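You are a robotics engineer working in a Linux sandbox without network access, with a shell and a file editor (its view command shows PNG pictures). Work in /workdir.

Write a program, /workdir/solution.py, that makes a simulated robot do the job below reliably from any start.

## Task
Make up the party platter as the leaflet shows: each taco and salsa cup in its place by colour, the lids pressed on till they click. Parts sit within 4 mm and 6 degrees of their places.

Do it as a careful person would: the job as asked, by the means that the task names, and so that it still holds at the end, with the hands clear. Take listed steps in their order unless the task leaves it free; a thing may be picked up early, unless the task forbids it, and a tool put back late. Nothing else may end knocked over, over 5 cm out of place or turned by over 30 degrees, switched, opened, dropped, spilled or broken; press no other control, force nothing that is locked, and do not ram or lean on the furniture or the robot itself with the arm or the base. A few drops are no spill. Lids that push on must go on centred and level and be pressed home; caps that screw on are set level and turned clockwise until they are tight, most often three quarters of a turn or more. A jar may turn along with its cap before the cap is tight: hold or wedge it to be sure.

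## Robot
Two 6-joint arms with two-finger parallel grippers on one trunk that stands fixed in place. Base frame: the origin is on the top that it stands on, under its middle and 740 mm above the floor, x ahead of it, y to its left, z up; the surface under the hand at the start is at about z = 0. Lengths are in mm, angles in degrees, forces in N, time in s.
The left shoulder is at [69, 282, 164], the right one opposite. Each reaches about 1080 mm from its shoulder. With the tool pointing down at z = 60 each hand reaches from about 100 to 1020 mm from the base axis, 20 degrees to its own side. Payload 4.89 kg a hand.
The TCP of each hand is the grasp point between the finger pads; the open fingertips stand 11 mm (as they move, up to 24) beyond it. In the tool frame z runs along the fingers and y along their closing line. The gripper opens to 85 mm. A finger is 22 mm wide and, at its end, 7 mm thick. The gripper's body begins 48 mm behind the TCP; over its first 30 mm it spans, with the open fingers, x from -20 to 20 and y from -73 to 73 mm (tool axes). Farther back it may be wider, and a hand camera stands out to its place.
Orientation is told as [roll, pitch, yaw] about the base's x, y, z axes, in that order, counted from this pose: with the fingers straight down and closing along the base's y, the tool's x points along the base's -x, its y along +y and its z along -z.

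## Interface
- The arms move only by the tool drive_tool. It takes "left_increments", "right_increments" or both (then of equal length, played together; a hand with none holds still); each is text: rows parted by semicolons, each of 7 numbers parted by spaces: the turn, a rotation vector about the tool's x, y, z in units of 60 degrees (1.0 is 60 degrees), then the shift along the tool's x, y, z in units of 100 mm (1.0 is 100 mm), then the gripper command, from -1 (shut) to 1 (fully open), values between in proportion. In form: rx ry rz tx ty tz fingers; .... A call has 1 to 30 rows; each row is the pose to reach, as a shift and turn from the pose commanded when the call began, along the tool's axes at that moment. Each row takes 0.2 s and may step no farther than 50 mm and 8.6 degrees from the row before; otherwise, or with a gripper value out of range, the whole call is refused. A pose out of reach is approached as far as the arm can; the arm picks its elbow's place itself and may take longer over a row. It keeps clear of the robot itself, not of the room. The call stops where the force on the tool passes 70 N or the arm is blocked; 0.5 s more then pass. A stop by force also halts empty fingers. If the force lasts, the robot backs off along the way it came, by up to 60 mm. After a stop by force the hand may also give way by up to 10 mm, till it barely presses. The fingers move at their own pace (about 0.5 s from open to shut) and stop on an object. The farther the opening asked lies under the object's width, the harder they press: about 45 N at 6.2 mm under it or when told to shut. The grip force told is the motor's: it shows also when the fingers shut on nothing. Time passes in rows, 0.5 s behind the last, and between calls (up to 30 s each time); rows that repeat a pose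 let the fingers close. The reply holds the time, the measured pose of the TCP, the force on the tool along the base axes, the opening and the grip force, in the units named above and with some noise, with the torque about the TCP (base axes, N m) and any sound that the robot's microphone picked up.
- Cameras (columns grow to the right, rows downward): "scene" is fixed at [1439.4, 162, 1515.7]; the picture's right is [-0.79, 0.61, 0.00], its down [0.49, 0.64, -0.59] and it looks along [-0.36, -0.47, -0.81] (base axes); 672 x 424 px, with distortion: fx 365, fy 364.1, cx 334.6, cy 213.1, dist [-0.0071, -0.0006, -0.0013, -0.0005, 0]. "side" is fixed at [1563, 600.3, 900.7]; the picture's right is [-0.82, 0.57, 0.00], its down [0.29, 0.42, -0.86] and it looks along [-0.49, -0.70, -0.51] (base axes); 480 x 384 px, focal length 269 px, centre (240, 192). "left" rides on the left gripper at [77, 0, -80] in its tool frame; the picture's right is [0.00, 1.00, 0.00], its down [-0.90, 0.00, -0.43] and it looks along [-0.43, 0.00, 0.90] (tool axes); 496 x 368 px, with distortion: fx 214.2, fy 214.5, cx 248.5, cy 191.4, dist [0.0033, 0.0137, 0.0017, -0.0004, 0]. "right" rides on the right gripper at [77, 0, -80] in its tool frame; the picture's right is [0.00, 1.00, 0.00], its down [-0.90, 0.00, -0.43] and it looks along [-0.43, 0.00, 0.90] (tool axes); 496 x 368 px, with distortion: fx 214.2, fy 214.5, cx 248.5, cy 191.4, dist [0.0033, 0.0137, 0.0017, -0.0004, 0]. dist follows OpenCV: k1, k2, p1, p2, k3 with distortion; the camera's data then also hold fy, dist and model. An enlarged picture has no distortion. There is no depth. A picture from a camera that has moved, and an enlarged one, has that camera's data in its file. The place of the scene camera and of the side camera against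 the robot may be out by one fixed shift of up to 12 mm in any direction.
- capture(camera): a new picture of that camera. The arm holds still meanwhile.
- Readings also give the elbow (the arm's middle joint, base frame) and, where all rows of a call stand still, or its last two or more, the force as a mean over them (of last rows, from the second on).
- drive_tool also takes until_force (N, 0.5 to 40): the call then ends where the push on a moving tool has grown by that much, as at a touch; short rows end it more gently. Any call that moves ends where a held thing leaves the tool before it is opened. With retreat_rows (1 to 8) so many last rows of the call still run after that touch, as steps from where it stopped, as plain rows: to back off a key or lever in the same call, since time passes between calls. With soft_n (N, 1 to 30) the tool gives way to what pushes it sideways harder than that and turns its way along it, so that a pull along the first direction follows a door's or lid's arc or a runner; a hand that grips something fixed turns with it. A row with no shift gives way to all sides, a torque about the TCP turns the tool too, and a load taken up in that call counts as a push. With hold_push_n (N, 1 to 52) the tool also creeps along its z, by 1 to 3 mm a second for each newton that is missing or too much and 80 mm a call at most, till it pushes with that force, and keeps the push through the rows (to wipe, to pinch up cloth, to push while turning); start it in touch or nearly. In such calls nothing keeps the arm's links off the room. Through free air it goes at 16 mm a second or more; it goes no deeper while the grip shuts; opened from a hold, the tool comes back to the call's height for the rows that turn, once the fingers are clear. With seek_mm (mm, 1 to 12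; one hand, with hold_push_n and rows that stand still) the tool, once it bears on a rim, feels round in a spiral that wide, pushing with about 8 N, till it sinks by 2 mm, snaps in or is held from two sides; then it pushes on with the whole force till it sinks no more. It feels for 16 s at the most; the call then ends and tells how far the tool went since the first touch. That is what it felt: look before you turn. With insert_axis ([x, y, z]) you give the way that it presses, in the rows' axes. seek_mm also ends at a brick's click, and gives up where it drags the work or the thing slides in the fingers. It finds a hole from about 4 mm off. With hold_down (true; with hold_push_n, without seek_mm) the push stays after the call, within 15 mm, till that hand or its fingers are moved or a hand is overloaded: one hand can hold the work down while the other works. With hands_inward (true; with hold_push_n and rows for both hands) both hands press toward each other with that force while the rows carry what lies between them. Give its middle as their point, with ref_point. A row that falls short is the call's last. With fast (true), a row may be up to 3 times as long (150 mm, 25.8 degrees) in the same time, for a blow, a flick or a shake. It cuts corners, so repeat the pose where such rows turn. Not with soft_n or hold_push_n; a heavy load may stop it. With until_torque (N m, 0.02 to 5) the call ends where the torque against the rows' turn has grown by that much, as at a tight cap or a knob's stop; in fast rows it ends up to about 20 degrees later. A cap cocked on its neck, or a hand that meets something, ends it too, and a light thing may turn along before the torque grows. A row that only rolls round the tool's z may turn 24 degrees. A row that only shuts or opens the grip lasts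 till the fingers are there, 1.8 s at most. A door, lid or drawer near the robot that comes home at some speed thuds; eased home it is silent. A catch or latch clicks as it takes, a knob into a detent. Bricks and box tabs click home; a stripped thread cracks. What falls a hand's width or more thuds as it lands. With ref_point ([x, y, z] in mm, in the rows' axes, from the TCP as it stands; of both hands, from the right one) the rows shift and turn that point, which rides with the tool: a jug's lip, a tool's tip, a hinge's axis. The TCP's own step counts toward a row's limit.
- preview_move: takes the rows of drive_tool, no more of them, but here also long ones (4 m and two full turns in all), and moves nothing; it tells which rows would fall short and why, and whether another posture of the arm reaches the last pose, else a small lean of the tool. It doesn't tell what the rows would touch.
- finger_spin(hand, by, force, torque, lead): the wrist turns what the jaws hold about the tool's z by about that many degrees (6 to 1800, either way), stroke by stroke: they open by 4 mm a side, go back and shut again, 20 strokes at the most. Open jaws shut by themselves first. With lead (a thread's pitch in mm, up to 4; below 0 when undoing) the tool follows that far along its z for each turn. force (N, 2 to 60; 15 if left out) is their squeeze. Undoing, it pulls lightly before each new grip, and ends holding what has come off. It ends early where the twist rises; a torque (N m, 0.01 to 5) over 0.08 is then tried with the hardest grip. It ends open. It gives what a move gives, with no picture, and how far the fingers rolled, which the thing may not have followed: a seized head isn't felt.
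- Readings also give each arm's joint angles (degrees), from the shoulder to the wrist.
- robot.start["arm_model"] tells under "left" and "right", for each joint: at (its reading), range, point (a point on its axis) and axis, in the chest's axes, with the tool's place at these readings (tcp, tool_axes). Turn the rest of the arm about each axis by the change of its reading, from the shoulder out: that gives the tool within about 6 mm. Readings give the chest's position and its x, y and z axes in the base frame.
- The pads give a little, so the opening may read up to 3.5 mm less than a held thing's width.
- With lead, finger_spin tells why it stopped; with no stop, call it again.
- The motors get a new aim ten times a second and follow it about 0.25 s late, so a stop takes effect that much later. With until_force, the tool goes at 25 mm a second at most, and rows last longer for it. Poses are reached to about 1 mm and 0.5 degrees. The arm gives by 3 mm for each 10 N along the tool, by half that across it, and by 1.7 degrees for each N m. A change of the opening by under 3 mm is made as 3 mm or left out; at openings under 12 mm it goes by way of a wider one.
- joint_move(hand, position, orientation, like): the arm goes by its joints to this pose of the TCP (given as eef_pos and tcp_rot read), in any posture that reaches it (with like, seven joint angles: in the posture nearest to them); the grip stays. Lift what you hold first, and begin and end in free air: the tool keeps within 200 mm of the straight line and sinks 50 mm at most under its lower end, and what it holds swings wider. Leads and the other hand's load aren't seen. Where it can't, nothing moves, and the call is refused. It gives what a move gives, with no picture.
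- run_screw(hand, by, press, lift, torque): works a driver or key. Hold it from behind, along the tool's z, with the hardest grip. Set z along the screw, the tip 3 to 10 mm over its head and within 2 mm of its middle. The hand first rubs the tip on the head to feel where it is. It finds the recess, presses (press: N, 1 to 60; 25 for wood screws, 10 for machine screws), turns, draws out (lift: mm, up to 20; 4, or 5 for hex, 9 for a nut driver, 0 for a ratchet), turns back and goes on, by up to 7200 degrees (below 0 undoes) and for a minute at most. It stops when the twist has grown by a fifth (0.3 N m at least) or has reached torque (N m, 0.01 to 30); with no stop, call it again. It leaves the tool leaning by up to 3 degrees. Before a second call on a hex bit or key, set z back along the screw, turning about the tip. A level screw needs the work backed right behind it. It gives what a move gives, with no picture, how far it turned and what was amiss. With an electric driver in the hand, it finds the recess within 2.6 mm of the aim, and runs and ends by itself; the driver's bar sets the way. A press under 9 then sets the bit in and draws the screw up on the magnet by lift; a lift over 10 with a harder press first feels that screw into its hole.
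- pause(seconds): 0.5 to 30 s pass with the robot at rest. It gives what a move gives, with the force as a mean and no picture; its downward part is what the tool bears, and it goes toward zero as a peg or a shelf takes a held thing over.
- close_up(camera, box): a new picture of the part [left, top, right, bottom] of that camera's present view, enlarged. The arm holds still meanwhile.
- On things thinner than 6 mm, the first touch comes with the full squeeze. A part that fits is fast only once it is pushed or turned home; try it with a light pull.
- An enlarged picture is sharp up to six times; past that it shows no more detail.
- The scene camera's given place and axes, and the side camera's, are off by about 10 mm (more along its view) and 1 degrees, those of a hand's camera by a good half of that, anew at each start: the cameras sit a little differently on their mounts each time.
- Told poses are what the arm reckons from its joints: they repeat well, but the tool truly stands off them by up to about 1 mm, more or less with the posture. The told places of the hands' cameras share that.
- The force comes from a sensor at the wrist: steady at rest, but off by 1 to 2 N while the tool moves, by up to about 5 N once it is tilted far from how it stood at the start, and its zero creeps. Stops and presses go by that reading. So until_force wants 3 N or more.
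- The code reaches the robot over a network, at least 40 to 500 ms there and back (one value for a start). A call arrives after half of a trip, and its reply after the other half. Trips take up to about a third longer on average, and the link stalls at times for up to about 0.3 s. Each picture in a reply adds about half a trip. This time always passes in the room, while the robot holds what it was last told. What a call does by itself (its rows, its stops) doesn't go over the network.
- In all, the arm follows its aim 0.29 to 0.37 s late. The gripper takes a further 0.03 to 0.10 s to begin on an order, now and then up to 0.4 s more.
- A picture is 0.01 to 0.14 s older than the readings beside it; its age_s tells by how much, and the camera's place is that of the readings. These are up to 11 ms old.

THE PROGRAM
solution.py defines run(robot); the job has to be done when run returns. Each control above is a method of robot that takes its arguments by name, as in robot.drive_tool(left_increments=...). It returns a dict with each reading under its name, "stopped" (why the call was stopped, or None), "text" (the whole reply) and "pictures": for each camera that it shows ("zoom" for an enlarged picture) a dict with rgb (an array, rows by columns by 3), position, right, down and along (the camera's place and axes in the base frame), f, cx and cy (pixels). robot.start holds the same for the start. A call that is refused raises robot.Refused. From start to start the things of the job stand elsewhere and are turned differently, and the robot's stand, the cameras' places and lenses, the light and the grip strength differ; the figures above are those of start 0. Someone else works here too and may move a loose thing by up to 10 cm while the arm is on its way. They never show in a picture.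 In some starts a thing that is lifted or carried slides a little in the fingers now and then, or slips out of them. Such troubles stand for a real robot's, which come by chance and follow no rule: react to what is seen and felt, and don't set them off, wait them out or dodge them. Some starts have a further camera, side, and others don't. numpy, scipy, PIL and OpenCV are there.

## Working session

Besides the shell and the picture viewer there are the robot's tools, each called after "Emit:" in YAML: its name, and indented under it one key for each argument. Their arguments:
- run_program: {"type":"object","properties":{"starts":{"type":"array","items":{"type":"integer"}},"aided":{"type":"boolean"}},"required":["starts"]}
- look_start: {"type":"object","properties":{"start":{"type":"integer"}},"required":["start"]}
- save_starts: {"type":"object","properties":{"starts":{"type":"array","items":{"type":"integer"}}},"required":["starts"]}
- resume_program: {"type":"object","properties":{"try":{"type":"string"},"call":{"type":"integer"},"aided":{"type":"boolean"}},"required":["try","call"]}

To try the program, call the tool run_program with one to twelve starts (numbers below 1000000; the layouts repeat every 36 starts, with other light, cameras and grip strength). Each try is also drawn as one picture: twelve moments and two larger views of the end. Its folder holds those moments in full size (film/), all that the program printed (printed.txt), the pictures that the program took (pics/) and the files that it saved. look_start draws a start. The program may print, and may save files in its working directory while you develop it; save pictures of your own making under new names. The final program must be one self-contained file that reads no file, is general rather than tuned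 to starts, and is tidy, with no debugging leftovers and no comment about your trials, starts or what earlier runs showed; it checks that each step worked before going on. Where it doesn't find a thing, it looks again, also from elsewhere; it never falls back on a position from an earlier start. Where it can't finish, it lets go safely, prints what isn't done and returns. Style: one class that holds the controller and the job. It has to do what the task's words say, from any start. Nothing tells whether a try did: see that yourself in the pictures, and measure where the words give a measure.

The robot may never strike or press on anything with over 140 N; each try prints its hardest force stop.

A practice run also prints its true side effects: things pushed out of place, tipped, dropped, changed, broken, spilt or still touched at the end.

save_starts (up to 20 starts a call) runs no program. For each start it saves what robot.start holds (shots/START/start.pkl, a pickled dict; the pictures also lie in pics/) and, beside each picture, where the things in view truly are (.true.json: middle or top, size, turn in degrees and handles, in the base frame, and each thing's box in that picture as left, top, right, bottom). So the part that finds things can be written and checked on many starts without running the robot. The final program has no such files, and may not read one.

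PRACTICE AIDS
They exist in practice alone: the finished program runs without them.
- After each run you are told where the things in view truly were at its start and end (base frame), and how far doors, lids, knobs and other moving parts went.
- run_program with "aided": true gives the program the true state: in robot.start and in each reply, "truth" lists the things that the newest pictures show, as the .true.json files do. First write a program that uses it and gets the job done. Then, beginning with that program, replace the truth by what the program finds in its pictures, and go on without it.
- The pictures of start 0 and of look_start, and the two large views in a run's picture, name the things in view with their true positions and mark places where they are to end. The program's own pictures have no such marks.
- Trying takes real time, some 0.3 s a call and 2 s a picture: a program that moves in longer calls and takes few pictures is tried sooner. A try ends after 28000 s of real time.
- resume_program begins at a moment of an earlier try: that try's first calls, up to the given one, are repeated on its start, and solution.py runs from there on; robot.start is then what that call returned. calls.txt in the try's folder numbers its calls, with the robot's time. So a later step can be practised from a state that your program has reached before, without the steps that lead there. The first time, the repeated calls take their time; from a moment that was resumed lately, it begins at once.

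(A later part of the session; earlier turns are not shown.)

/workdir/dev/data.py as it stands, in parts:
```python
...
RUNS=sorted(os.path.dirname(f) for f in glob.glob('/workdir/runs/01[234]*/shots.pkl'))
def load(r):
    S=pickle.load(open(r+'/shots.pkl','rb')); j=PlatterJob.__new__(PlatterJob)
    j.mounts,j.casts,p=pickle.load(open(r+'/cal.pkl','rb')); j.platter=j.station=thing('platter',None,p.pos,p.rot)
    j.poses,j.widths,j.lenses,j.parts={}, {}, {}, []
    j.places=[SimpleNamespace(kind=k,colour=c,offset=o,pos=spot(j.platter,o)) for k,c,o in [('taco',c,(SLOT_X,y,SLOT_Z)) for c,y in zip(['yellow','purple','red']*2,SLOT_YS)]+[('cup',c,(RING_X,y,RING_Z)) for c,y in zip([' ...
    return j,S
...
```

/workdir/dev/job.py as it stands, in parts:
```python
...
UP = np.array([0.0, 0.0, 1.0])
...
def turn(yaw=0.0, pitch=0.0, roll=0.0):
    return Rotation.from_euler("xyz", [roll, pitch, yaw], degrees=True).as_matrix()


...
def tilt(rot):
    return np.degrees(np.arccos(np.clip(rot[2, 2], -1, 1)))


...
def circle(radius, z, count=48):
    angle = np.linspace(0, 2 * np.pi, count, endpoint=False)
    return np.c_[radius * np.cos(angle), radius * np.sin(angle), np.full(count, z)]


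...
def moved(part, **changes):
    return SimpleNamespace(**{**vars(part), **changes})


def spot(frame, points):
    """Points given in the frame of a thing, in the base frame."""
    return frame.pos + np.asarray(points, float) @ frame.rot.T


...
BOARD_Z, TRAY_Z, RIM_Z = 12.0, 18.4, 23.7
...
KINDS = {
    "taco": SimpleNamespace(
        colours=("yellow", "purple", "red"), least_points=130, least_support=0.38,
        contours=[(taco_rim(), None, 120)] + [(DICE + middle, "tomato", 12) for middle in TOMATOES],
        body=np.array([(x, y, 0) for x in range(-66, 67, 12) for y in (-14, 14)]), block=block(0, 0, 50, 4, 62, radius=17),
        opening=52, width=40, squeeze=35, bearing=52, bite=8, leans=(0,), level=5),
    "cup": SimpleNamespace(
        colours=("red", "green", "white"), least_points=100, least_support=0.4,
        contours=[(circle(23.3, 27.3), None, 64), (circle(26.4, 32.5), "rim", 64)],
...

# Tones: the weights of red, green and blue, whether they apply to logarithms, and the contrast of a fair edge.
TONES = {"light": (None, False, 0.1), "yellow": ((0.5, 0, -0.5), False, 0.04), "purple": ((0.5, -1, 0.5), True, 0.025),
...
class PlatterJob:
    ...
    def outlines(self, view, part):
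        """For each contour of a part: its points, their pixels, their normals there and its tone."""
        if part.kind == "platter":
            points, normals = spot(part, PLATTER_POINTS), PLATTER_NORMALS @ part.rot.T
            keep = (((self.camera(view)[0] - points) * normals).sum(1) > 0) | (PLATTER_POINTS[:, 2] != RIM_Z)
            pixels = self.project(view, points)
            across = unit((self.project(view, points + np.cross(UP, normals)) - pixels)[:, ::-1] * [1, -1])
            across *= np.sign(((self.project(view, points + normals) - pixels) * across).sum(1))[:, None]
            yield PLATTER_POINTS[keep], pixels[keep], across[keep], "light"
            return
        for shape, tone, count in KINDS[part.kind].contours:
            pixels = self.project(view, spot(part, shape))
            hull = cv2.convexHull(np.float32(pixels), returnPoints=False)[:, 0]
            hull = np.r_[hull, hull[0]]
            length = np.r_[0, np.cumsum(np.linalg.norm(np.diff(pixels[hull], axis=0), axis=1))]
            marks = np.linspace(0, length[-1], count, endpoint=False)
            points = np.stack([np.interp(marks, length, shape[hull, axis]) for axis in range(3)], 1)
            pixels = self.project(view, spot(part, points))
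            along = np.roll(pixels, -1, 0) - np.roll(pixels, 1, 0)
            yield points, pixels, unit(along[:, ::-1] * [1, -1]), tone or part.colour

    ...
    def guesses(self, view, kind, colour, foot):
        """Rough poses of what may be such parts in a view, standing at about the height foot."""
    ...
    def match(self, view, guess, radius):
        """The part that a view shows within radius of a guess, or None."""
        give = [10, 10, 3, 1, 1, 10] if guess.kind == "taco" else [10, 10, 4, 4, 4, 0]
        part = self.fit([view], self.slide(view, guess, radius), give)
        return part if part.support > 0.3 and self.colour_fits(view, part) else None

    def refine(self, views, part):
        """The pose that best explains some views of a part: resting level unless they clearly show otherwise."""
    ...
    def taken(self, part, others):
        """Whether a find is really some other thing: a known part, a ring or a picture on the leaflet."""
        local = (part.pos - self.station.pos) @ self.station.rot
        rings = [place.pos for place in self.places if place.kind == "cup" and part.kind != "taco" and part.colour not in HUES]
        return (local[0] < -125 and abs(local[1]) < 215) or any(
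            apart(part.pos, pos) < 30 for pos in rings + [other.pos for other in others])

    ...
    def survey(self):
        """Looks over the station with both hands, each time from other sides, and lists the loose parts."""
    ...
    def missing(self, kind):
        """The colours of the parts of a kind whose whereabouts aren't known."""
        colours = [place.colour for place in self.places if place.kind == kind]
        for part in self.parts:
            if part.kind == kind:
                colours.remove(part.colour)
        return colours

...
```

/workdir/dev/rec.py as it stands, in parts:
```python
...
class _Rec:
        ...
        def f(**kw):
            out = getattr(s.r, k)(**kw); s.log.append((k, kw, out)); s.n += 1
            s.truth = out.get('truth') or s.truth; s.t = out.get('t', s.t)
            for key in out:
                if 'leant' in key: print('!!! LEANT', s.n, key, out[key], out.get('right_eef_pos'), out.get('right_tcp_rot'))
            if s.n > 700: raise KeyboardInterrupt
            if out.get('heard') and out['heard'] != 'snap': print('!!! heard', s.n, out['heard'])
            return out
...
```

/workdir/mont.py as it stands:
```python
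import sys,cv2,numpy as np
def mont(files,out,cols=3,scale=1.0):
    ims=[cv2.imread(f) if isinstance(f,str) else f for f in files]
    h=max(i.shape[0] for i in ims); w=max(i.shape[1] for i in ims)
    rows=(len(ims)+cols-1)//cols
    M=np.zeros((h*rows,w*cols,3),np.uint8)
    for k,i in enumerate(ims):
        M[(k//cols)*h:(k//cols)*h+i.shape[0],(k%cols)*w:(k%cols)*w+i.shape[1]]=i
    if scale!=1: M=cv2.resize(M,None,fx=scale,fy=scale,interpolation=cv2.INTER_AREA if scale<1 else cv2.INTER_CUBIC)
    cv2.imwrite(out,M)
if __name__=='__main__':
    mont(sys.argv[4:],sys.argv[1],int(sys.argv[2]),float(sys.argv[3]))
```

```bash
cd /workdir; sed -n 661,1100p dev/job.py; cat dev/mk.sh; cat dev/rec.py
```

```text
    def guesses(self, view, kind, colour, foot):
        """Rough poses of what may be such parts in a view, standing at about the height foot."""
        cell = 1.5
        if kind == "taco":
            log, clear, grid = self.flatten(view, view.log, foot + 47, cell)
            red, blue = log[..., 0] - log[..., 1], log[..., 2] - log[..., 1]
            lettuce = np.uint8((red < -0.08) & (blue < -0.42) & (blue < 1.6 * red)) * clear
            lettuce = cv2.morphologyEx(lettuce, cv2.MORPH_OPEN, np.ones((2, 2)))
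            count, labels = cv2.connectedComponents(cv2.dilate(lettuce, cv2.getStructuringElement(cv2.MORPH_ELLIPSE, (15, 15))))
            for blob in (grid[labels * lettuce == label] for label in range(1, count)):
                if len(blob) * cell ** 2 > 200:
                    axis = np.r_[np.linalg.eigh(np.cov(blob[:, :2].T))[1][:, 1], 0]
                    along = (blob - blob.mean(0)) @ axis
                    if 55 < np.ptp(along) < 150:
                        pos = blob.mean(0) + axis * (along.min() + along.max()) / 2 - 47 * UP
                        yield thing(kind, colour, pos, turn(np.degrees(np.arctan2(axis[1], axis[0]))))
            return
        tone, radius, height = (colour, 24, 28) if kind == "cup" else ("clear", 29, 6)
        image, clear, grid = self.flatten(view, self.tone(view, tone), foot + height, cell)
        slope = np.stack(np.gradient(cv2.GaussianBlur(image, (0, 0), 0.7)), -1)
        size = np.linalg.norm(slope, axis=-1, keepdims=True)
        offsets = np.stack(np.mgrid[-24:25, -24:25], -1) * cell
        band = np.exp(-0.5 * ((np.linalg.norm(offsets, axis=-1, keepdims=True) - radius) / 2) ** 2)
        field, stencil = unit(slope), -unit(offsets)
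        if kind == "lid":
            # Doubling the angles makes an edge count whichever side is the brighter.
            field, stencil = (np.stack([v[..., 0] ** 2 - v[..., 1] ** 2, 2 * v[..., 0] * v[..., 1]], -1) for v in (field, stencil))
        field *= size / (size + TONES[tone][2]) * clear[..., None]
        match = cv2.matchTemplate(np.float32(field), np.float32(stencil * band / band.sum()), cv2.TM_CCORR)
        for _ in range(8):
            row, column = np.unravel_index(match.argmax(), match.shape)
            if match[row, column] < 0.22:
                return
            yield thing(kind, colour, grid[row + 24, column + 24] - height * UP)
            cv2.circle(match, (int(column), int(row)), 20, 0, -1)

    def colour_fits(self, view, part):
        """Whether a view shows a part's own colour just inside its outline."""
        _, pixels, normals, _ = next(self.outlines(view, part))
        tint = self.tint(view, pixels - (2.5 if part.kind == "taco" else 7) * self.scale(view, part) * normals)
        if tint is None:
            return False
        if part.colour not in HUES:
            return np.linalg.norm(tint) < 0.3
        hue = np.degrees(np.arctan2(tint[1], tint[0]))
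        return abs(wrap(hue - HUES[part.colour])) < 32 and np.linalg.norm(tint) > (0.1 if part.colour == "purple" else 0.25)

    def match(self, view, guess, radius):
        """The part that a view shows within radius of a guess, or None."""
        give = [10, 10, 3, 1, 1, 10] if guess.kind == "taco" else [10, 10, 4, 4, 4, 0]
        part = self.fit([view], self.slide(view, guess, radius), give)
        return part if part.support > 0.3 and self.colour_fits(view, part) else None

    def refine(self, views, part):
        """The pose that best explains some views of a part: resting level unless they clearly show otherwise."""
        views = [view for view in views if self.in_clear(view, self.project(view, spot(part, KINDS[part.kind].body))).mean() > 0.5]
        if not views:
            return moved(part, support=0)
        sight_line = part.pos - views[-1].position
        pos = part.pos + (self.rest_height(part) - part.pos[2]) * sight_line / sight_line[2]
        if part.kind == "taco":
            level = max((self.fit(views, moved(part, pos=pos, rot=turn(heading(part.rot) + flip)), [10, 10, 0.7, 0, 0, 10])
                         for flip in (0, 180)), key=lambda option: option.support + 0.02 * (option.rot[:, 0] @ part.rot[:, 0]))
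            leaning = [self.fit(views, level, [10, 10, 6, 8, 8, 10])]
        else:
            level = self.fit(views, moved(part, pos=pos, rot=np.eye(3)), [10, 10, 0.3, 0, 0, 0])
            leaning = [self.fit(views, moved(part, rot=rot), [10, 10, 6, 10, 10, 0])
                       for rot in [part.rot] + [spin(18 * axis) for axis in circle(1, 0, 4)]] if level.support < 0.8 else []
        leaning = [option for option in leaning if tilt(option.rot) > KINDS[part.kind].level or abs(option.pos[2] - level.pos[2]) > 7]
        best = max([level] + leaning, key=lambda option: option.support + 0.08 * (option is level))
        return moved(best, views=views)

    def taken(self, part, others):
        """Whether a find is really some other thing: a known part, a ring or a picture on the leaflet."""
        local = (part.pos - self.station.pos) @ self.station.rot
        rings = [place.pos for place in self.places if place.kind == "cup" and part.kind != "taco" and part.colour not in HUES]
        return (local[0] < -125 and abs(local[1]) < 215) or any(
            apart(part.pos, pos) < 30 for pos in rings + [other.pos for other in others])

    def locate(self, view, part):
        """Brings a part's pose up to date from a close view, also if it has been moved; False if it doesn't show."""
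        near = self.match(view, part, 12)
        finds = [near] + [self.match(view, guess, 12) for guess in self.guesses(view, part.kind, part.colour, part.pos[2])
                          if apart(guess.pos, part.pos) < 140 and not self.taken(guess, self.others(part))]
        find = max(filter(None, finds), key=lambda find: find.support + 0.15 * (find is near), default=None)
        if find:
            find = self.refine(part.views[-1:] * bool(apart(find.pos, part.pos) < 6) + [view], find)
        if not find or find.support < KINDS[part.kind].least_support:
            return False
        part.pos, part.rot, part.support, part.views = find.pos, find.rot, find.support, find.views
        return True

    def survey(self):
        """Looks over the station with both hands, each time from other sides, and lists the loose parts."""
        swing = (0, -45, 45, -90)[self.surveys % 4]
        self.surveys += 1
        self.parts, views = [part for part in self.parts if part.place], []
        for hand in ("left", "right"):
            views += self.looks(hand, self.station, [(x, y, z, yaw + swing, pitch) for x, y, z, yaw, pitch in SURVEY_POSES[hand]])
        for kind, model in KINDS.items():
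            finds = []
            for colour in model.colours if self.missing(kind) else ():
                for view in views:
                    for guess in self.guesses(view, kind, colour, BOARD_Z + 1):
                        same = [find for find in finds if find.colour == colour and find.support > 0.6]
                        find = None if self.taken(guess, self.parts + same) else self.match(view, guess, 16 if kind == "taco" else 5)
                        if find:
                            finds.append(self.refine(views, find))
            for find in sorted(finds, key=lambda find: -find.support):
                if find.support > model.least_support and find.colour in self.missing(kind) and not self.taken(find, self.parts):
                    self.parts.append(find)

    def missing(self, kind):
        """The colours of the parts of a kind whose whereabouts aren't known."""
        colours = [place.colour for place in self.places if place.kind == kind]
        for part in self.parts:
            if part.kind == kind:
                colours.remove(part.colour)
        return colours

    # Handling parts

    def pick_up(self, part):
        """Comes down on a part, looking at it all the way, and grips it; returns the grip's plan."""
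        kind, plan, height = KINDS[part.kind], self.plan_grip(part), HOVER
        for _ in range(12):
            hand, touched = plan.hand, False
            if height == HOVER:
                self.openings[hand] = kind.opening
                self.travel(hand, (plan.pos + HOVER * UP, plan.rot))
            elif height == LOW:
                self.drive(hand, [(np.r_[plan.pos[:2], self.poses[hand][0][2]], plan.rot), (plan.pos + LOW * UP, plan.rot)])
            else:
                self.drive(hand, [(plan.pos + LOW * UP, plan.rot)])
                touched = self.drive(hand, [(plan.pos, plan.rot)], 5, until_force=4)
            if not self.locate(self.look(hand), part) and height == HOVER:
                raise Setback("it isn't where it was seen")
            before, plan = plan, self.plan_grip(part, plan)
            shift, same = apart(plan.pos, before.pos), plan.hand == hand and np.trace(plan.rot.T @ before.rot) > 2.97
            if height == 0 and same and shift < 3.5 and self.poses[hand][0][2] < plan.pos[2] + 3.5:
                if touched:
                    self.lift(hand, 1.5)
                break
            height = {HOVER: LOW, LOW: 0, 0: HOVER}[height] if same and shift < 15 else HOVER
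        else:
            raise Setback("the fingers didn't get round it")
        self.set_fingers(hand, kind.squeeze)
        if not self.gripping(hand) or abs(self.widths[hand] - kind.width) > 5:
            raise Setback("the fingers didn't close on it")
        pos, rot = self.poses[hand]
        part.grip = SimpleNamespace(pos=(part.pos - pos) @ rot * [1, 0, 1], rot=plan.rot.T @ part.rot)
        part.views, self.load = [], part
        return plan

    def follow_load(self, hand):
        pos, rot = self.poses[hand]
        self.load.pos, self.load.rot = pos + rot @ self.load.grip.pos, rot @ self.load.grip.rot

    def check_grip(self, view):
        """Measures how far the load has slid in the fingers."""
        part, (pos, rot) = self.load, self.poses[view.hand]
        self.follow_load(view.hand)
        seen = self.fit([view], part, [1.2, 1.2, 2, 2, 2, 0.5], (3, 2, 1.5, 1))
        if seen.support > KINDS[part.kind].least_support:
            part.grip.pos = (seen.pos - pos) @ rot

    def set_down(self, hand, pos, rot):
        """Lowers the load to pos; tells whether it got there without being held up by something."""
        end = self.pose_for(self.load, pos, rot)
        if apart(self.poses[hand][0], end) > 8:
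            self.travel(hand, (end + 16 * UP, rot))
        else:
            self.drive(hand, [(np.r_[end[:2], self.poses[hand][0][2]], rot), (end + 16 * UP, rot)], 15)
        self.drive(hand, [(end - 3 * UP, rot)], 2.5, until_force=3)
        return self.poses[hand][0][2] < end[2] + 7

    def put_in(self, place):
        """Sets the right hand's load in its place, after a look at how it is held and at the platter."""
        for attempt in range(3):
            rot = self.platter.rot @ DOWN
            # A clear lid is looked at in front of the platter, where the plain board shows through it.
            above = place.pos + self.platter.rot @ {"taco": (0, 0, 62), "cup": (0, 0, 22), "lid": (62, 0, 12)}[place.kind]
            self.travel("right", (self.pose_for(self.load, above, rot), rot))
            view = self.look("right")
            self.check_grip(view)
            if attempt != 1 and not self.platter_stays(view):
                self.follow_platter()
            elif self.set_down("right", place.pos, rot):
                return
        raise Setback("it doesn't go down into its place")

    def let_go(self, hand):
        """Opens the fingers, if they are shut on a part or were, and draws the hand up."""
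        if self.load:
            self.follow_load(hand)
            part, self.load = self.load, None
            part.pos = np.r_[part.pos[:2], self.rest_height(part)]
        opening = min((kind.opening for kind in KINDS.values() if kind.squeeze == self.openings[hand]), default=None)
        if opening:
            self.set_fingers(hand, opening)
        self.lift(hand, np.clip(150 - self.poses[hand][0][2], 10, HOVER))

    def put_away(self, hand):
        """Ends a move that went wrong: what the hand still holds is set down on a free spot."""
        try:
            if self.load and self.gripping(hand):
                self.set_down(hand, *self.plan_rest(self.load, self.load.plan, self.load))
        except Setback as setback:
            print("Setting it down:", setback)
        self.let_go(hand)

    def bring(self, part, place):
        """Moves a part to its place or, if the grip is awkward, to where the right hand can take it well.

        Tells whether the part is seen afterwards; one that isn't has to be searched for.
        """
        try:
            part.plan = plan = self.pick_up(part)
            if plan.hand == "right" and plan.direct:
                self.put_in(place)
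            else:
                self.set_down(plan.hand, *self.plan_rest(part, plan, place))
            self.let_go(plan.hand)
        except Setback as setback:
            print(f"Moving the {self.name(place)}: {setback}")
            self.put_away(self.working)
        seen = self.locate(self.look(self.working), part)
        self.parts = self.others(part) + [part] * seen
        return seen

    def press(self, lid, place):
        """Presses a lid that lies on its cup, harder step by step, till it clicks."""
        rot, top = self.platter.rot @ DOWN, place.pos + (12 + fingertip(20)) * UP
        self.openings["right"] = 20
        self.travel("right", (top + 50 * UP, rot))
        self.set_fingers("right", 20)
        self.drive("right", [(top + 12 * UP, rot)])
        touched = self.drive("right", [(top - 6 * UP, rot)], 1.5, until_force=4)
        level = touched and self.poses["right"][0][2] < top[2] + 3
        for _ in range(10 * level):
            if self.clicked or self.reading["right_ft_force"][2] > 50:
                break
            pos, facing = self.poses["right"]
            self.drive("right", [(pos - 3 * UP, facing)] * 3, 1.5, until_force=40)
        self.lift("right", 80)
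        if not touched:
            self.parts = self.others(lid)

    # The job

    @staticmethod
    def name(place):
        return f"{place.colour} {place.kind}" if place.colour else place.kind

    def seated(self, part, place, tolerance):
        """Whether a part was last seen in its place; whether a lid lies level there is left to the touch."""
        if part.kind == "lid":
            return apart(part.pos, place.pos) < 5 and abs(part.pos[2] - place.pos[2]) < 10
        turned = abs(wrap(2 * (heading(part.rot) - heading(self.platter.rot)))) / 2 if part.kind == "taco" else 0
        slack = tolerance + 0.7 * (part.kind == "cup")
        return apart(part.pos, place.pos) < slack and abs(part.pos[2] - place.pos[2]) < 5 and max(turned, tilt(part.rot)) < 5

    def content(self, place):
        return next((part for part in self.parts if part.place is place), None)

    def fill(self, place):
        """Works on a place till the right part is seen in it or, for a lid, has clicked."""
        self.clicked, searches = False, 0
        for attempt in range(ATTEMPTS):
            while place.colour in self.missing(place.kind) and searches < 4:
                searches += 1
                self.survey()
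                if self.loose(place):
                    break
            if not self.loose(place):
                return
            part = min(self.loose(place), key=lambda part: apart(part.pos, place.pos))
            seated = self.bring(part, place) and self.seated(part, place, min(2.2 + 0.4 * attempt, 3.3))
            if place.kind == "lid":
                if seated and not self.clicked:
                    self.press(part, place)
                seated = self.clicked
            if seated:
                part.place, self.parts = place, self.others(part) + [part]
                return

    def loose(self, place):
        return [part for part in self.parts if (part.kind, part.colour) == (place.kind, place.colour) and not part.place]

    def strays(self, kinds):
        """Looks over the platter; returns the placed parts of some kinds that two views don't show in their places."""
        strays = []
        for y in RING_YS:
            doubtful = [part for part in self.parts if part.place and part.kind in kinds and abs(part.place.offset[1] - y) <= 50]
            for pose in ((25, y, 160, 0, 0), (45, y, 150, 25, 0)):
                for view in self.looks("right", self.platter, [pose] if doubtful else []):
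                    if not self.platter_stays(view):
                        self.follow_platter()
                    doubtful = [part for part in doubtful if not (self.locate(view, part) and self.seated(part, part.place, 3.6))]
            strays += doubtful
        return strays

    def arrange(self, kinds):
        """Fills the places for some kinds of part in their order, then checks them all and puts right what is amiss."""
        for _ in range(3):
            for place in self.places:
                if place.kind in kinds and not self.content(place):
                    self.fill(place)
            strays = self.strays(kinds)
            if not strays:
                return
            for part in strays:
                part.place = None

    def close_cups(self):
        """Puts a lid on each cup that is in its ring, where the cup has come to stand."""
        for ring, place in zip(self.places[-6:-3], self.places[-3:]):
            if self.content(ring):
                place.pos = np.r_[self.content(ring).pos[:2], LID_Z]
                self.fill(place)
        for lid in self.strays(["lid"]):
            lid.place = None

    def run(self):
        try:
            self.set_up()
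            self.arrange(["taco", "cup"])
            self.close_cups()
            self.arrange(["taco"])
        except (Setback, self.robot.Refused) as trouble:
            print("Stopped:", trouble)
            if self.working:
                self.put_away(self.working)
        if self.working:
            self.park(self.working)
        undone = [self.name(place) for place in self.places if not self.content(place)] if self.places else ["everything"]
        print("Not done: " + ", ".join(undone) if undone else "The platter is made up.")


def run(robot):
    PlatterJob(robot).run()
#!/bin/sh
cd /workdir; if [ "$1" = final ]; then cp dev/job.py solution.py; else cat dev/job.py dev/rec.py > solution.py; fi; python3 -m py_compile solution.py


# ---- practice recorder (not part of the final program)
import pickle as _pk, time as _tm, traceback as _tb
class _Rec:
    def __init__(s, r):
        s.r = r; s.Refused = r.Refused; s.start = r.start; s.log = [('start', {}, r.start)]; s.truth = r.start.get('truth'); s.t = 0; s.n = 0
    def __getattr__(s, k):
        def f(**kw):
            out = getattr(s.r, k)(**kw); s.log.append((k, kw, out)); s.n += 1
            s.truth = out.get('truth') or s.truth; s.t = out.get('t', s.t)
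            for key in out:
                if 'leant' in key: print('!!! LEANT', s.n, key, out[key], out.get('right_eef_pos'), out.get('right_tcp_rot'))
            if s.n > 700: raise KeyboardInterrupt
            if out.get('heard') and out['heard'] != 'snap': print('!!! heard', s.n, out['heard'])
            return out
        return f
class _Job(PlatterJob):
    def err(s, part):
        T = [t for t in (s.robot.truth or []) if (t['name'].endswith('taco') if part.kind == 'taco' else ('lid' in t['name']) if part.kind == 'lid' else 'salsa' in t['name'])]
        if not T: return ''
        c = spot(part, [0, 0, {'taco': 29, 'cup': 17, 'lid': 6.5}[part.kind]])
        t = min(T, key=lambda t: np.linalg.norm(c - t['centre']))
        return 'err%s T%d/%d' % (np.round(c - t['centre'], 1), tilt(part.rot), t.get('tilt', 0)) + (' y%.0f' % wrap(heading(part.rot) + 90 - t['yaw']) if part.kind == 'taco' else '')
    def say(s, *a): s.lines.append(' '.join(map(str, (s.robot.n, *a))))
    def loc(s, p): return np.round((p - s.station.pos) @ s.station.rot).astype(int)
    def locate(s, view, part):
        old = part.pos; ok = super().locate(view, part)
        s.say('  locate', part.kind, part.colour, ok, s.loc(part.pos), 'd%.1f' % apart(old, part.pos), 's%.2f' % part.support, 'T%.0f' % tilt(part.rot), s.err(part))
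        if not ok or apart(old, part.pos) > 12: print(s.lines[-1])
        return ok
    def survey(s):
        super().survey()
        for p in s.parts: s.say('  survey', p.kind, p.colour, s.loc(p.pos), 's%.2f' % p.support, 'T%.0f' % tilt(p.rot), 'h%.0f' % heading(p.rot), len(p.views))
        print(s.robot.n, 'survey', s.surveys, 'missing', [s.missing(k) for k in KINDS])
    def pick_up(s, part):
        p = super().pick_up(part); h = p.hand
        s.say('grip', h, 'yaw %.0f lean %d cost %.0f' % (heading(p.rot @ DOWN), p.lean, p.cost), 'w', s.widths[h], 'f', s.reading[h + '_gripper_force'], np.round(part.grip.pos, 1))
        if p.cost > 70 or p.lean: print(s.lines[-1])
        return p
    def check_grip(s, view):
        old = s.load.grip.pos; super().check_grip(view); s.follow_load(view.hand)
        s.say('  held', np.round(s.load.grip.pos - old, 1), s.err(s.load))
    def platter_stays(s, view):
        sight = s.fit([view], s.platter, [5, 5, 0, 0, 0, 1]); ok = super().platter_stays(view)
        s.say('  platter', ok, np.round(sight.pos - s.platter.pos, 1), 's%.2f' % sight.support)
        if not ok: print(s.lines[-1])
        return ok
    def set_down(s, hand, pos, rot):
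        ok = super().set_down(hand, pos, rot)
        s.say('  down', hand, s.loc(pos), ok, 'dz %.1f' % (s.poses[hand][0] - s.pose_for(s.load, pos, rot))[2], bool(s.reading['stopped']))
        if not ok: print(s.lines[-1])
        return ok
    def seated(s, part, place, tol):
        ok = super().seated(part, place, tol); s.say('seated', ok, np.round(part.pos - place.pos, 1))
        if not ok and apart(part.pos, place.pos) < 30: print(s.lines[-1], part.kind)
        return ok
    def press(s, lid, place):
        n = len(s.robot.log); super().press(lid, place); ok = s.clicked
        s.say('press', ok, [(o['right_eef_pos'][2], round(o['right_ft_force'][2])) for k, kw, o in s.robot.log[n:] if 'until_force' in kw])
        if not ok: print(s.lines[-1])
        return ok
def run(robot):
    r = _Rec(robot); j = _Job(r); j.lines = []
    try: j.run()
    finally:
        open('log.txt', 'w').write('\n'.join(j.lines) + '\n')
        _pk.dump(r.log, open('rec.pkl', 'wb')); print('t', r.t, 'calls', r.n)
```

```bash
cd /workdir; cat dev/data.py; cat dev/t16.py; cat dev/t19.py
```

```text
import pickle,glob,numpy as np,os,sys
import job
from job import *
sys.path.append('/workdir')
from mont import mont
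np.set_printoptions(precision=2,suppress=True,linewidth=200)
RUNS=sorted(os.path.dirname(f) for f in glob.glob('/workdir/runs/01[234]*/shots.pkl'))
def load(r):
    S=pickle.load(open(r+'/shots.pkl','rb')); j=PlatterJob.__new__(PlatterJob)
    j.mounts,j.casts,p=pickle.load(open(r+'/cal.pkl','rb')); j.platter=j.station=thing('platter',None,p.pos,p.rot)
    j.poses,j.widths,j.lenses,j.parts={}, {}, {}, []
    j.places=[SimpleNamespace(kind=k,colour=c,offset=o,pos=spot(j.platter,o)) for k,c,o in [('taco',c,(SLOT_X,y,SLOT_Z)) for c,y in zip(['yellow','purple','red']*2,SLOT_YS)]+[('cup',c,(RING_X,y,RING_Z)) for c,y in zip(['red','green','white'],RING_YS)]+[('lid',None,(RING_X,y,LID_Z)) for y in RING_YS]]
    return j,S
def view(j,s):
    h=s['cam']; j.poses[h]=s['pose'][h]; j.widths[h]=s['w'][h]; j.lenses[h]=(s['pic']['position']-s['pose'][h][0])@s['pose'][h][1]
    return j.make_view(h,s['pic'])
def truth_parts(s):
    out=[]
    for t in s['truth'] or []:
        n=t['name']
        k='taco' if n.endswith('taco') else 'lid' if 'lid' in n else 'cup' if 'cup' in n else None
        if not k: continue
        h={'taco':28.5,'cup':16.5,'lid':6}[k]
        p=thing(k,n.split()[0] if k!='lid' else None,np.array(t['centre'])-[0,0,h+.5*(k!='lid')],turn(t['yaw']-90) if k=='taco' else np.eye(3)); p.tilt=t.get('tilt',0); p.centre=np.array(t['centre']); out.append(p)
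    return out
def target(j,s,kind):
    P=[p for p in truth_parts(s) if p.kind==kind]; q=s['pose'][s['cam']][0]
    return min(P,key=lambda p:np.linalg.norm((p.pos-q)[:2])) if P else None
def crop(j,v,centre,half,pts=(),scale=4,size=None):
    u=j.project(v,np.array(centre,float)); 
    size=size or (2*half*scale,2*half*scale)
    M=np.array([[scale,0,size[0]/2-scale*u[0]],[0,scale,size[1]/2-scale*u[1]]])
    im=cv2.warpAffine(np.uint8(v.rgb[...,::-1]),M,size,flags=cv2.INTER_CUBIC)
    for P,c in pts:
        for p in P: cv2.circle(im,tuple(np.int32((M@np.r_[p,1])*16)),14,c,-1,cv2.LINE_AA,4)
    return im
from data import *
import time
class J(PlatterJob):
    def looks(s,hand,frame,poses): return s.V[hand]
for r in RUNS:
    j,S=load(r); j.__class__=J; j.surveys=0
    sv=[s for i,s in enumerate(S) if s['tag']=='survey' or i==4]
    j.V={h:[view(j,s) for s in sv if s['cam']==h] for h in('left','right')}
    T={}
    for s in sv:
        for p in truth_parts(s): T[tuple(np.round(p.centre/8))+(p.kind,)]=p
    t=time.time(); j.survey(); out=[]
    for p in j.parts:
        q=min((q for q in T.values() if q.kind==p.kind and q.colour==p.colour),key=lambda q:apart(q.pos,p.pos)); c=spot(p,[0,0,{'taco':28.5,'cup':16.5,'lid':6}[p.kind]]); e=np.linalg.norm(c-q.centre)
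        if e>3 or q.tilt>2 or tilt(p.rot)>2 or p.support<.5 or (p.kind=='taco' and abs(wrap(heading(p.rot)-heading(q.rot)))>4): out.append(f'{p.kind} {p.colour} e{e:.0f} T{tilt(p.rot):.0f}/{q.tilt} s{p.support:.2f} y{wrap(heading(p.rot)-heading(q.rot)):.0f}')
    print(r[-7:],'%.1fs'%(time.time()-t),[j.missing(k) for k in KINDS],out)
from data import *
r=[r for r in RUNS if r.endswith('start10')][0]; j,S=load(r); ims=[]
t=[t for t in S[50]['truth'] if 'white' in t['name']][0]; print(t)
rot=turn(0,78); p=thing('cup','white',np.array(t['centre'])-16.5*rot[:,2],rot)
for i in(6,7,8,9,50,51,52):
    v=view(j,S[i]); sc=300/(70*j.scale(v,p))
    ims.append(crop(j,v,t['centre'],0,[(j.project(v,spot(p,circle(a,b,16))),c) for a,b,c in((19,0,(0,0,255)),(23.3,27.3,(255,0,0)),(26.4,32.5,(0,160,0)))],sc,(370,370)))
mont(ims,'/workdir/v/a.png',4,1)
```

```bash
cd /workdir/dev; cp job.py job_v1.py; python3 - <<'E'
s=open('job.py').read()
old=s[s.index("        for kind, model in KINDS.items():\n            finds = []"):s.index("    def missing(self, kind):")]
new='''        finds = []
        for kind, fallen in (("taco", False), ("cup", False), ("lid", False), ("cup", True)):
            for colour in dict.fromkeys(self.missing(kind)):
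                if not (fallen and any(find.colour == colour and find.kind == kind and find.support > 0.6 for find in finds)):
                    self.search(views, kind, colour, fallen, finds)
        for find in sorted(finds, key=lambda find: -find.support):
            wanted = find.support > KINDS[find.kind].least_support and find.colour in self.missing(find.kind)
            if wanted and not self.taken(find, self.parts):
                self.parts.append(find)

    def search(self, views, kind, colour, fallen, finds):
        """Adds to finds whatever else looks like such a part in some views, standing or fallen over."""
        for view in views:
            for guess in self.guesses(view, kind, colour, BOARD_Z + 1):
                if self.taken(guess, self.parts + [find for find in finds if find.support > 0.6]):
                    continue
                starts = [moved(guess, pos=guess.pos + 22 * UP - 14 * rot[:, 2], rot=rot) for rot in FALLEN] if fallen else [guess]
                matches = [self.match(view, start, 16 if kind == "taco" or fallen else 5) for start in starts]
                if any(matches):
                    finds.append(self.refine(views, max(filter(None, matches), key=lambda match: match.support)))

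'''
s=s.replace(old,new)
s=s.replace('''        colours=("red", "green", "white"), least_points=100, least_support=0.4,''','''        colours=("red", "green", "white"), least_points=100, least_support=0.5,''')
s=s.replace('''# Tones: the weights''','''# A cup that has fallen over shows its salsa from the side.
FALLEN = [turn(yaw, 77) for yaw in range(0, 360, 30)]
FALLEN_CONTOURS = [(np.r_[circle(19, 0), circle(23.3, 27.3)], None, 120)]

# Tones: the weights''')
s=s.replace('''        for shape, tone, count in KINDS[part.kind].contours:''','''        for shape, tone, count in FALLEN_CONTOURS if part.kind == "cup" and tilt(part.rot) > 50 else KINDS[part.kind].contours:''')
open('job.py','w').write(s)
E
cat > t20.py <<'E'
from data import *
import time
class J(PlatterJob):
    def looks(s,hand,frame,poses): return s.V[hand]
    def search(s,views,kind,colour,fallen,finds):
        n=len(finds); t=time.time(); super().search(views,kind,colour,fallen,finds)
        if kind=='cup': print(kind,colour,fallen,'%.1fs'%(time.time()-t),[(np.round(spot(f,[0,0,16.5])),round(f.support,2),round(tilt(f.rot)),round(np.degrees(np.arctan2(f.rot[1,2],f.rot[0,2])))) for f in finds[n:]])
r=[r for r in RUNS if r.endswith('start10')][0]
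j,S=load(r); j.__class__=J; j.surveys=0
sv=[s for i,s in enumerate(S) if s['tag']=='survey' or i==4]
j.V={h:[view(j,s) for s in sv if s['cam']==h] for h in('left','right')}
j.survey()
for p in j.parts: print(p.kind,p.colour,np.round(p.pos),round(p.support,2),round(tilt(p.rot)))
print([t for t in S[50]['truth'] if 'white' in t['name']])
E
python3 t20.py
```

```text
cup red False 0.7s [(array([ 643., -429.,   28.]), np.float64(0.67), 0, 0)]
cup green False 0.7s [(array([ 659., -146.,   28.]), np.float64(0.67), 0, 0)]
cup white False 3.0s [(array([628., 333.,  24.]), np.float64(0.34), 32, 108), (array([611., 170.,  29.]), np.float64(0.28), 0, 0), (array([610., 168.,  19.]), np.float64(0.36), 10, -152), (array([621., 344.,  29.]), np.float64(0.26), 6, 64), (array([612., 133.,  29.]), np.float64(0.37), 0, 0), (array([ 719., -329.,   28.]), np.float64(0.36), 10, 170), (array([608., 128.,  28.]), np.float64(0.44), 0, 0), (array([ 722., -332.,   31.]), np.float64(0.34), 18, 93), (array([608., 146.,  29.]), np.float64(0.32), 0, 0), (array([681.,  90.,  29.]), np.float64(0.26), 0, 0), (array([598., 164.,  29.]), np.float64(0.33), 0, 0), (array([620., 327.,  16.]), np.float64(0.25), 0, 0)]
cup white True 11.8s [(array([594.,  98.,  34.]), np.float64(0.36), 73, 0), (array([516., 205.,  36.]), np.float64(0.32), 78, 178), (array([482.,  60.,  32.]), np.float64(0.34), 73, 88), (array([525., 100.,  33.]), np.float64(0.34), 82, -180), (array([516., 265.,  31.]), np.float64(0.3), 78, 179), (array([556., 342.,  39.]), np.float64(0.23), 73, -92), (array([455., 180.,  34.]), np.float64(0.26), 79, 178), (array([510., 172.,  30.]), np.float64(0.3), 83, -8), (array([480., 343.,  35.]), np.float64(0.23), 73, -92), (array([469., -57.,  25.]), np.float64(0.39), 73, 88), (array([484., 111.,  37.]),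 np.float64(0.3), 63, -92), (array([437., -54.,  19.]), np.float64(0.37), 73, 89), (array([586.,  71.,  31.]), np.float64(0.26), 75, -33), (array([ 468., -135.,   28.]), np.float64(0.34), 79, -91), (array([ 734., -331.,   25.]), np.float64(0.62), 78, -6), (array([419., -11.,  44.]), np.float64(0.28), 69, -153), (array([610., 145.,  33.]), np.float64(0.32), 86, 115), (array([485., -11.,  40.]), np.float64(0.26), 81, -20), (array([419.,  52.,  36.]), np.float64(0.25), 79, -151), (array([490.,  57.,  32.]), np.float64(0.29), 87, -14), (array([ 420., -190.,   42.]), np.float64(0.29), 77, -22), (array([ 424., -127.,   38.]), np.float64(0.26), 75, -29), (array([ 496., -164.,   37.]), np.float64(0.26), 65, 1), (array([ 656., -453.,   38.]), np.float64(0.18), 76, -124), (array([ 486., -343.,   32.]), np.float64(0.32), 73, 1), (array([ 703., -378.,   32.]), np.float64(0.4), 68, -2), (array([ 472., -173.,   37.]), np.float64(0.39), 70, 91), (array([ 417., -126.,   37.]), np.float64(0.31), 72, -26), (array([ 413., -183.,   37.]), np.float64(0.35), 80, 4), (array([477., -70.,  40.]), np.float64(0.26), 78, -27), (array([412., -72.,  36.]), np.float64(0.36), 75, -151), (array([480., -94.,  30.]), np.float64(0.41), 78, -92), (array([490., -50.,  37.]), np.float64(0.41), 90, -5), (array([410.,  68.,  19.]), np.float64(0.37), 72, 87), (array([ 477., -140.,   36.]), np.float64(0.38), 79, -92), (array([412., -73.,  32.]), np.float64(0.27), 83, -92), (array([512.,  85.,  35.]), np.float64(0.34), 71, -3), (array([510.,  31.,  34.]), np.float64(0.36), 71, -3), (array([506., -74.,  36.]), np.float64(0.28), 69, -3), (array([421.,  11.,  44.]), np.float64(0.3), 72, 178)]
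taco red [479. 236.  14.] 0.81 0
taco yellow [ 519. -375.   14.] 0.78 0
taco red [420. 239.  14.] 0.77 0
lid None [616. 162.  12.] 0.72 0
taco yellow [ 399. -371.   14.] 0.7 0
cup green [ 659. -146.   12.] 0.67 0
lid None [633. 335.   8.] 0.67 13
cup red [ 643. -429.   12.] 0.67 0
lid None [702.  82.  12.] 0.65 0
taco purple [ 459. -373.   13.] 0.65 0
taco purple [539. 235.  14.] 0.63 0
cup white [ 718. -329.   22.] 0.62 78
[{'name': 'white salsa cup', 'centre': [729.0, -330.0, 22.0], 'size': [52.0, 52.0, 33.0], 'yaw': 37.0, 'tilt': 78, 'foot_top_z': [-11.0, 55.0]}]
```

```bash
cd /workdir; sh dev/mk.sh
```

```text
(no output)
```

Emit:
run_program:
  starts: [1,10]
  aided: true

```text
start 1: the program ran to its end; ended at 460 s after 296 calls; force stops 0; side effects: none; picture: runs/016_start1/film.png
truly, at the start (base frame, mm): party platter middle [498.0, -53.0, 37.0], turned 88.0 degrees; yellow taco middle [401.0, -355.0, 43.0], turned 178.0 degrees; purple taco middle [544.0, 250.0, 43.0], turned 178.0 degrees; red taco middle [424.0, 255.0, 43.0], turned 178.0 degrees; yellow taco middle [521.0, -359.0, 43.0], turned 178.0 degrees; purple taco middle [461.0, -357.0, 43.0], turned 178.0 degrees; red taco middle [484.0, 252.0, 43.0], turned 178.0 degrees; red salsa cup middle [597.0, -375.0, 29.0], turned -16.0 degrees; green salsa cup middle [664.0, -123.0, 29.0], turned 58.0 degrees; white salsa cup middle [662.0, -237.0, 29.0], turned 26.0 degrees; cup lid middle [677.0, 33.0, 18.0], turned 144.0 degrees; cup lid middle [667.0, 185.0, 18.0], turned 88.0 degrees; cup lid middle [667.0, 302.0, 18.0], turned 149.0 degrees; taco rail middle [484.0, 252.0, 34.0], turned 178.0 degrees; green prep board middle [438.0, -51.0, 6.0], turned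 88.0 degrees; platter leaflet middle [271.0, -45.0, 145.0], turned 88.0 degrees
truly, at the end (base frame, mm): party platter middle [498.0, -53.0, 37.0], turned 88.0 degrees; yellow taco middle [449.0, -203.0, 50.0], turned 88.0 degrees; purple taco middle [457.0, 38.0, 50.0], turned 88.0 degrees; red taco middle [459.0, 100.0, 50.0], turned 88.0 degrees; yellow taco middle [456.0, -22.0, 50.0], turned 88.0 degrees; purple taco middle [451.0, -142.0, 50.0], turned 88.0 degrees; red taco middle [454.0, -83.0, 50.0], turned 88.0 degrees; red salsa cup middle [559.0, -155.0, 36.0], turned -17.0 degrees; green salsa cup middle [563.0, -56.0, 36.0], turned 56.0 degrees; white salsa cup middle [567.0, 45.0, 36.0], turned 28.0 degrees; cup lid middle [559.0, -155.0, 53.0], turned 142.0 degrees; cup lid middle [563.0, -56.0, 53.0], turned 84.0 degrees; cup lid middle [567.0, 45.0, 53.0], turned 145.0 degrees; taco rail middle [461.0, -357.0, 34.0], turned 178.0 degrees; loose red shirt middle [378.0, 497.0, 44.0], its own corners (two of the hem, then the upper outer ends) [[473.0, 507.0, 5.0], [368.0, 478.0, 2.0], [458.0, 627.0, 12.0], [448.0, 438.0, 1.0]], the middle of its top edge [267.0, 530.0, 5.0], 12% lying open; taco rail middle [484.0, 252.0, 34.0], turned 178.0 degrees
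40 survey 1 missing [[], [], []]
The platter is made up.
t 459.5 calls 296

start 10: the program ran to its end; ended at 852 s after 397 calls; force stops 0; side effects: none; picture: runs/016_start10/film.png
truly, at the start (base frame, mm): party platter middle [494.0, -69.0, 37.0], turned 88.0 degrees; yellow taco middle [399.0, -371.0, 43.0], turned 178.0 degrees; purple taco middle [539.0, 235.0, 43.0], turned 178.0 degrees; red taco middle [420.0, 239.0, 43.0], turned 178.0 degrees; yellow taco middle [519.0, -375.0, 43.0], turned 178.0 degrees; purple taco middle [459.0, -373.0, 43.0], turned 178.0 degrees; red taco middle [479.0, 237.0, 43.0], turned 178.0 degrees; red salsa cup middle [643.0, -429.0, 29.0], turned -128.0 degrees; green salsa cup middle [659.0, -146.0, 29.0], turned 33.0 degrees; white salsa cup middle [729.0, -330.0, 22.0], turned 37.0 degrees; cup lid middle [702.0, 82.0, 18.0], turned -141.0 degrees; cup lid middle [616.0, 162.0, 18.0], turned -9.0 degrees; cup lid middle [634.0, 337.0, 13.0], turned -108.0 degrees; taco rail middle [479.0, 237.0, 34.0], turned 178.0 degrees; taco rail middle [459.0, -373.0, 34.0], turned 178.0 degrees; green prep board middle [434.0, -67.0, 6.0], turned 88.0 degrees
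truly, at the end (base frame, mm): party platter middle [494.0, -69.0, 37.0], turned 88.0 degrees; yellow taco middle [445.0, -217.0, 50.0], turned 88.0 degrees; purple taco middle [453.0, 23.0, 50.0], turned 88.0 degrees; red taco middle [457.0, 83.0, 50.0], turned 88.0 degrees; yellow taco middle [452.0, -38.0, 50.0], turned 88.0 degrees; purple taco middle [447.0, -157.0, 50.0], turned 88.0 degrees; red taco middle [450.0, -98.0, 50.0], turned 88.0 degrees; red salsa cup middle [556.0, -171.0, 36.0], turned -130.0 degrees; green salsa cup middle [560.0, -71.0, 36.0], turned 31.0 degrees; white salsa cup middle [729.0, -330.0, 22.0], turned 37.0 degrees; cup lid middle [556.0, -171.0, 53.0], turned -145.0 degrees; cup lid middle [560.0, -71.0, 53.0], turned -40.0 degrees; cup lid middle [634.0, 338.0, 13.0], turned -108.0 degrees; taco rail middle [459.0, -373.0, 34.0], turned 178.0 degrees; loose red shirt middle [378.0, 497.0, 44.0], its own corners (two of the hem, then the upper outer ends) [[473.0, 506.0, 5.0], [368.0, 478.0, 2.0], [459.0, 626.0, 12.0], [448.0, 437.0, 1.0]], the middle of its top edge [267.0, 530.0, 5.0], 12% lying open; green prep board middle [434.0, -67.0, 6.0], turned 88.0 degrees
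39 survey 1 missing [[], [], []]
164   locate cup white False [ 234 -253   21] d0.0 s0.61 T75 err[ 6.7 -1.7  3.2] T74/78
Moving the white cup: it isn't where it was seen
Moving the white cup: neither hand can get at it
176   locate cup white False [ 226 -249   28] d0.0 s0.53 T90 err[-0.3  1.5  5.6] T90/78
194 survey 2 missing [[], [], []]
201   locate cup white False [ 232 -252   22] d0.0 s0.57 T76 err[ 5.3 -0.6  4.4] T76/78
Moving the white cup: it isn't where it was seen
203   locate cup white False [ 232 -252   22] d0.0 s0.57 T76 err[ 5.3 -0.6  4.4] T76/78
219 survey 3 missing [[], [], []]
!!! LEANT 227 the right upper arm leant on something, up to 29 N  [747.4, -334.3, 140.0] [-18.2, -37.8, -146.2]
229   locate cup white False [ 224 -253   29] d0.0 s0.55 T88 err[-2.4 -0.7  7.4] T88/78
Moving the white cup: it isn't where it was seen
231   locate cup white True [ 242 -253   28] d17.8 s0.66 T72 err[14.4 -2.2 10.8] T71/78
245   locate cup white False [ 232 -252   23] d0.0 s0.55 T76 err[ 4.9 -0.6  4.7] T76/78
Moving the white cup: it isn't where it was seen
247   locate cup white False [ 232 -252   23] d0.0 s0.55 T76 err[ 4.9 -0.6  4.7] T76/78
265 survey 4 missing [[], [], []]
272   locate cup white False [ 223 -251   29] d0.0 s0.63 T87 err[-2.9  1.7  8.4] T86/78
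Moving the white cup: it isn't where it was seen
274   locate cup white False [ 223 -251   29] d0.0 s0.63 T87 err[-2.9  1.7  8.4] T86/78
293 survey 5 missing [[], [], []]
312   locate cup white False [ 224 -253   29] d0.0 s0.58 T89 err[-1.8 -0.6  7. ] T88/78
Moving the white cup: it isn't where it was seen
314   locate cup white True [ 242 -253   28] d17.5 s0.68 T73 err[14.7 -2.4 10.7] T73/78
317   locate cup white False [ 242 -253   28] d0.0 s0.68 T73 err[14.7 -2.4 10.7] T73/78
Moving the white cup: it isn't where it was seen
319   locate cup white False [ 242 -253   28] d0.0 s0.68 T73 err[14.7 -2.4 10.7] T73/78
Not done: white cup, lid
t 851.8 calls 397
```

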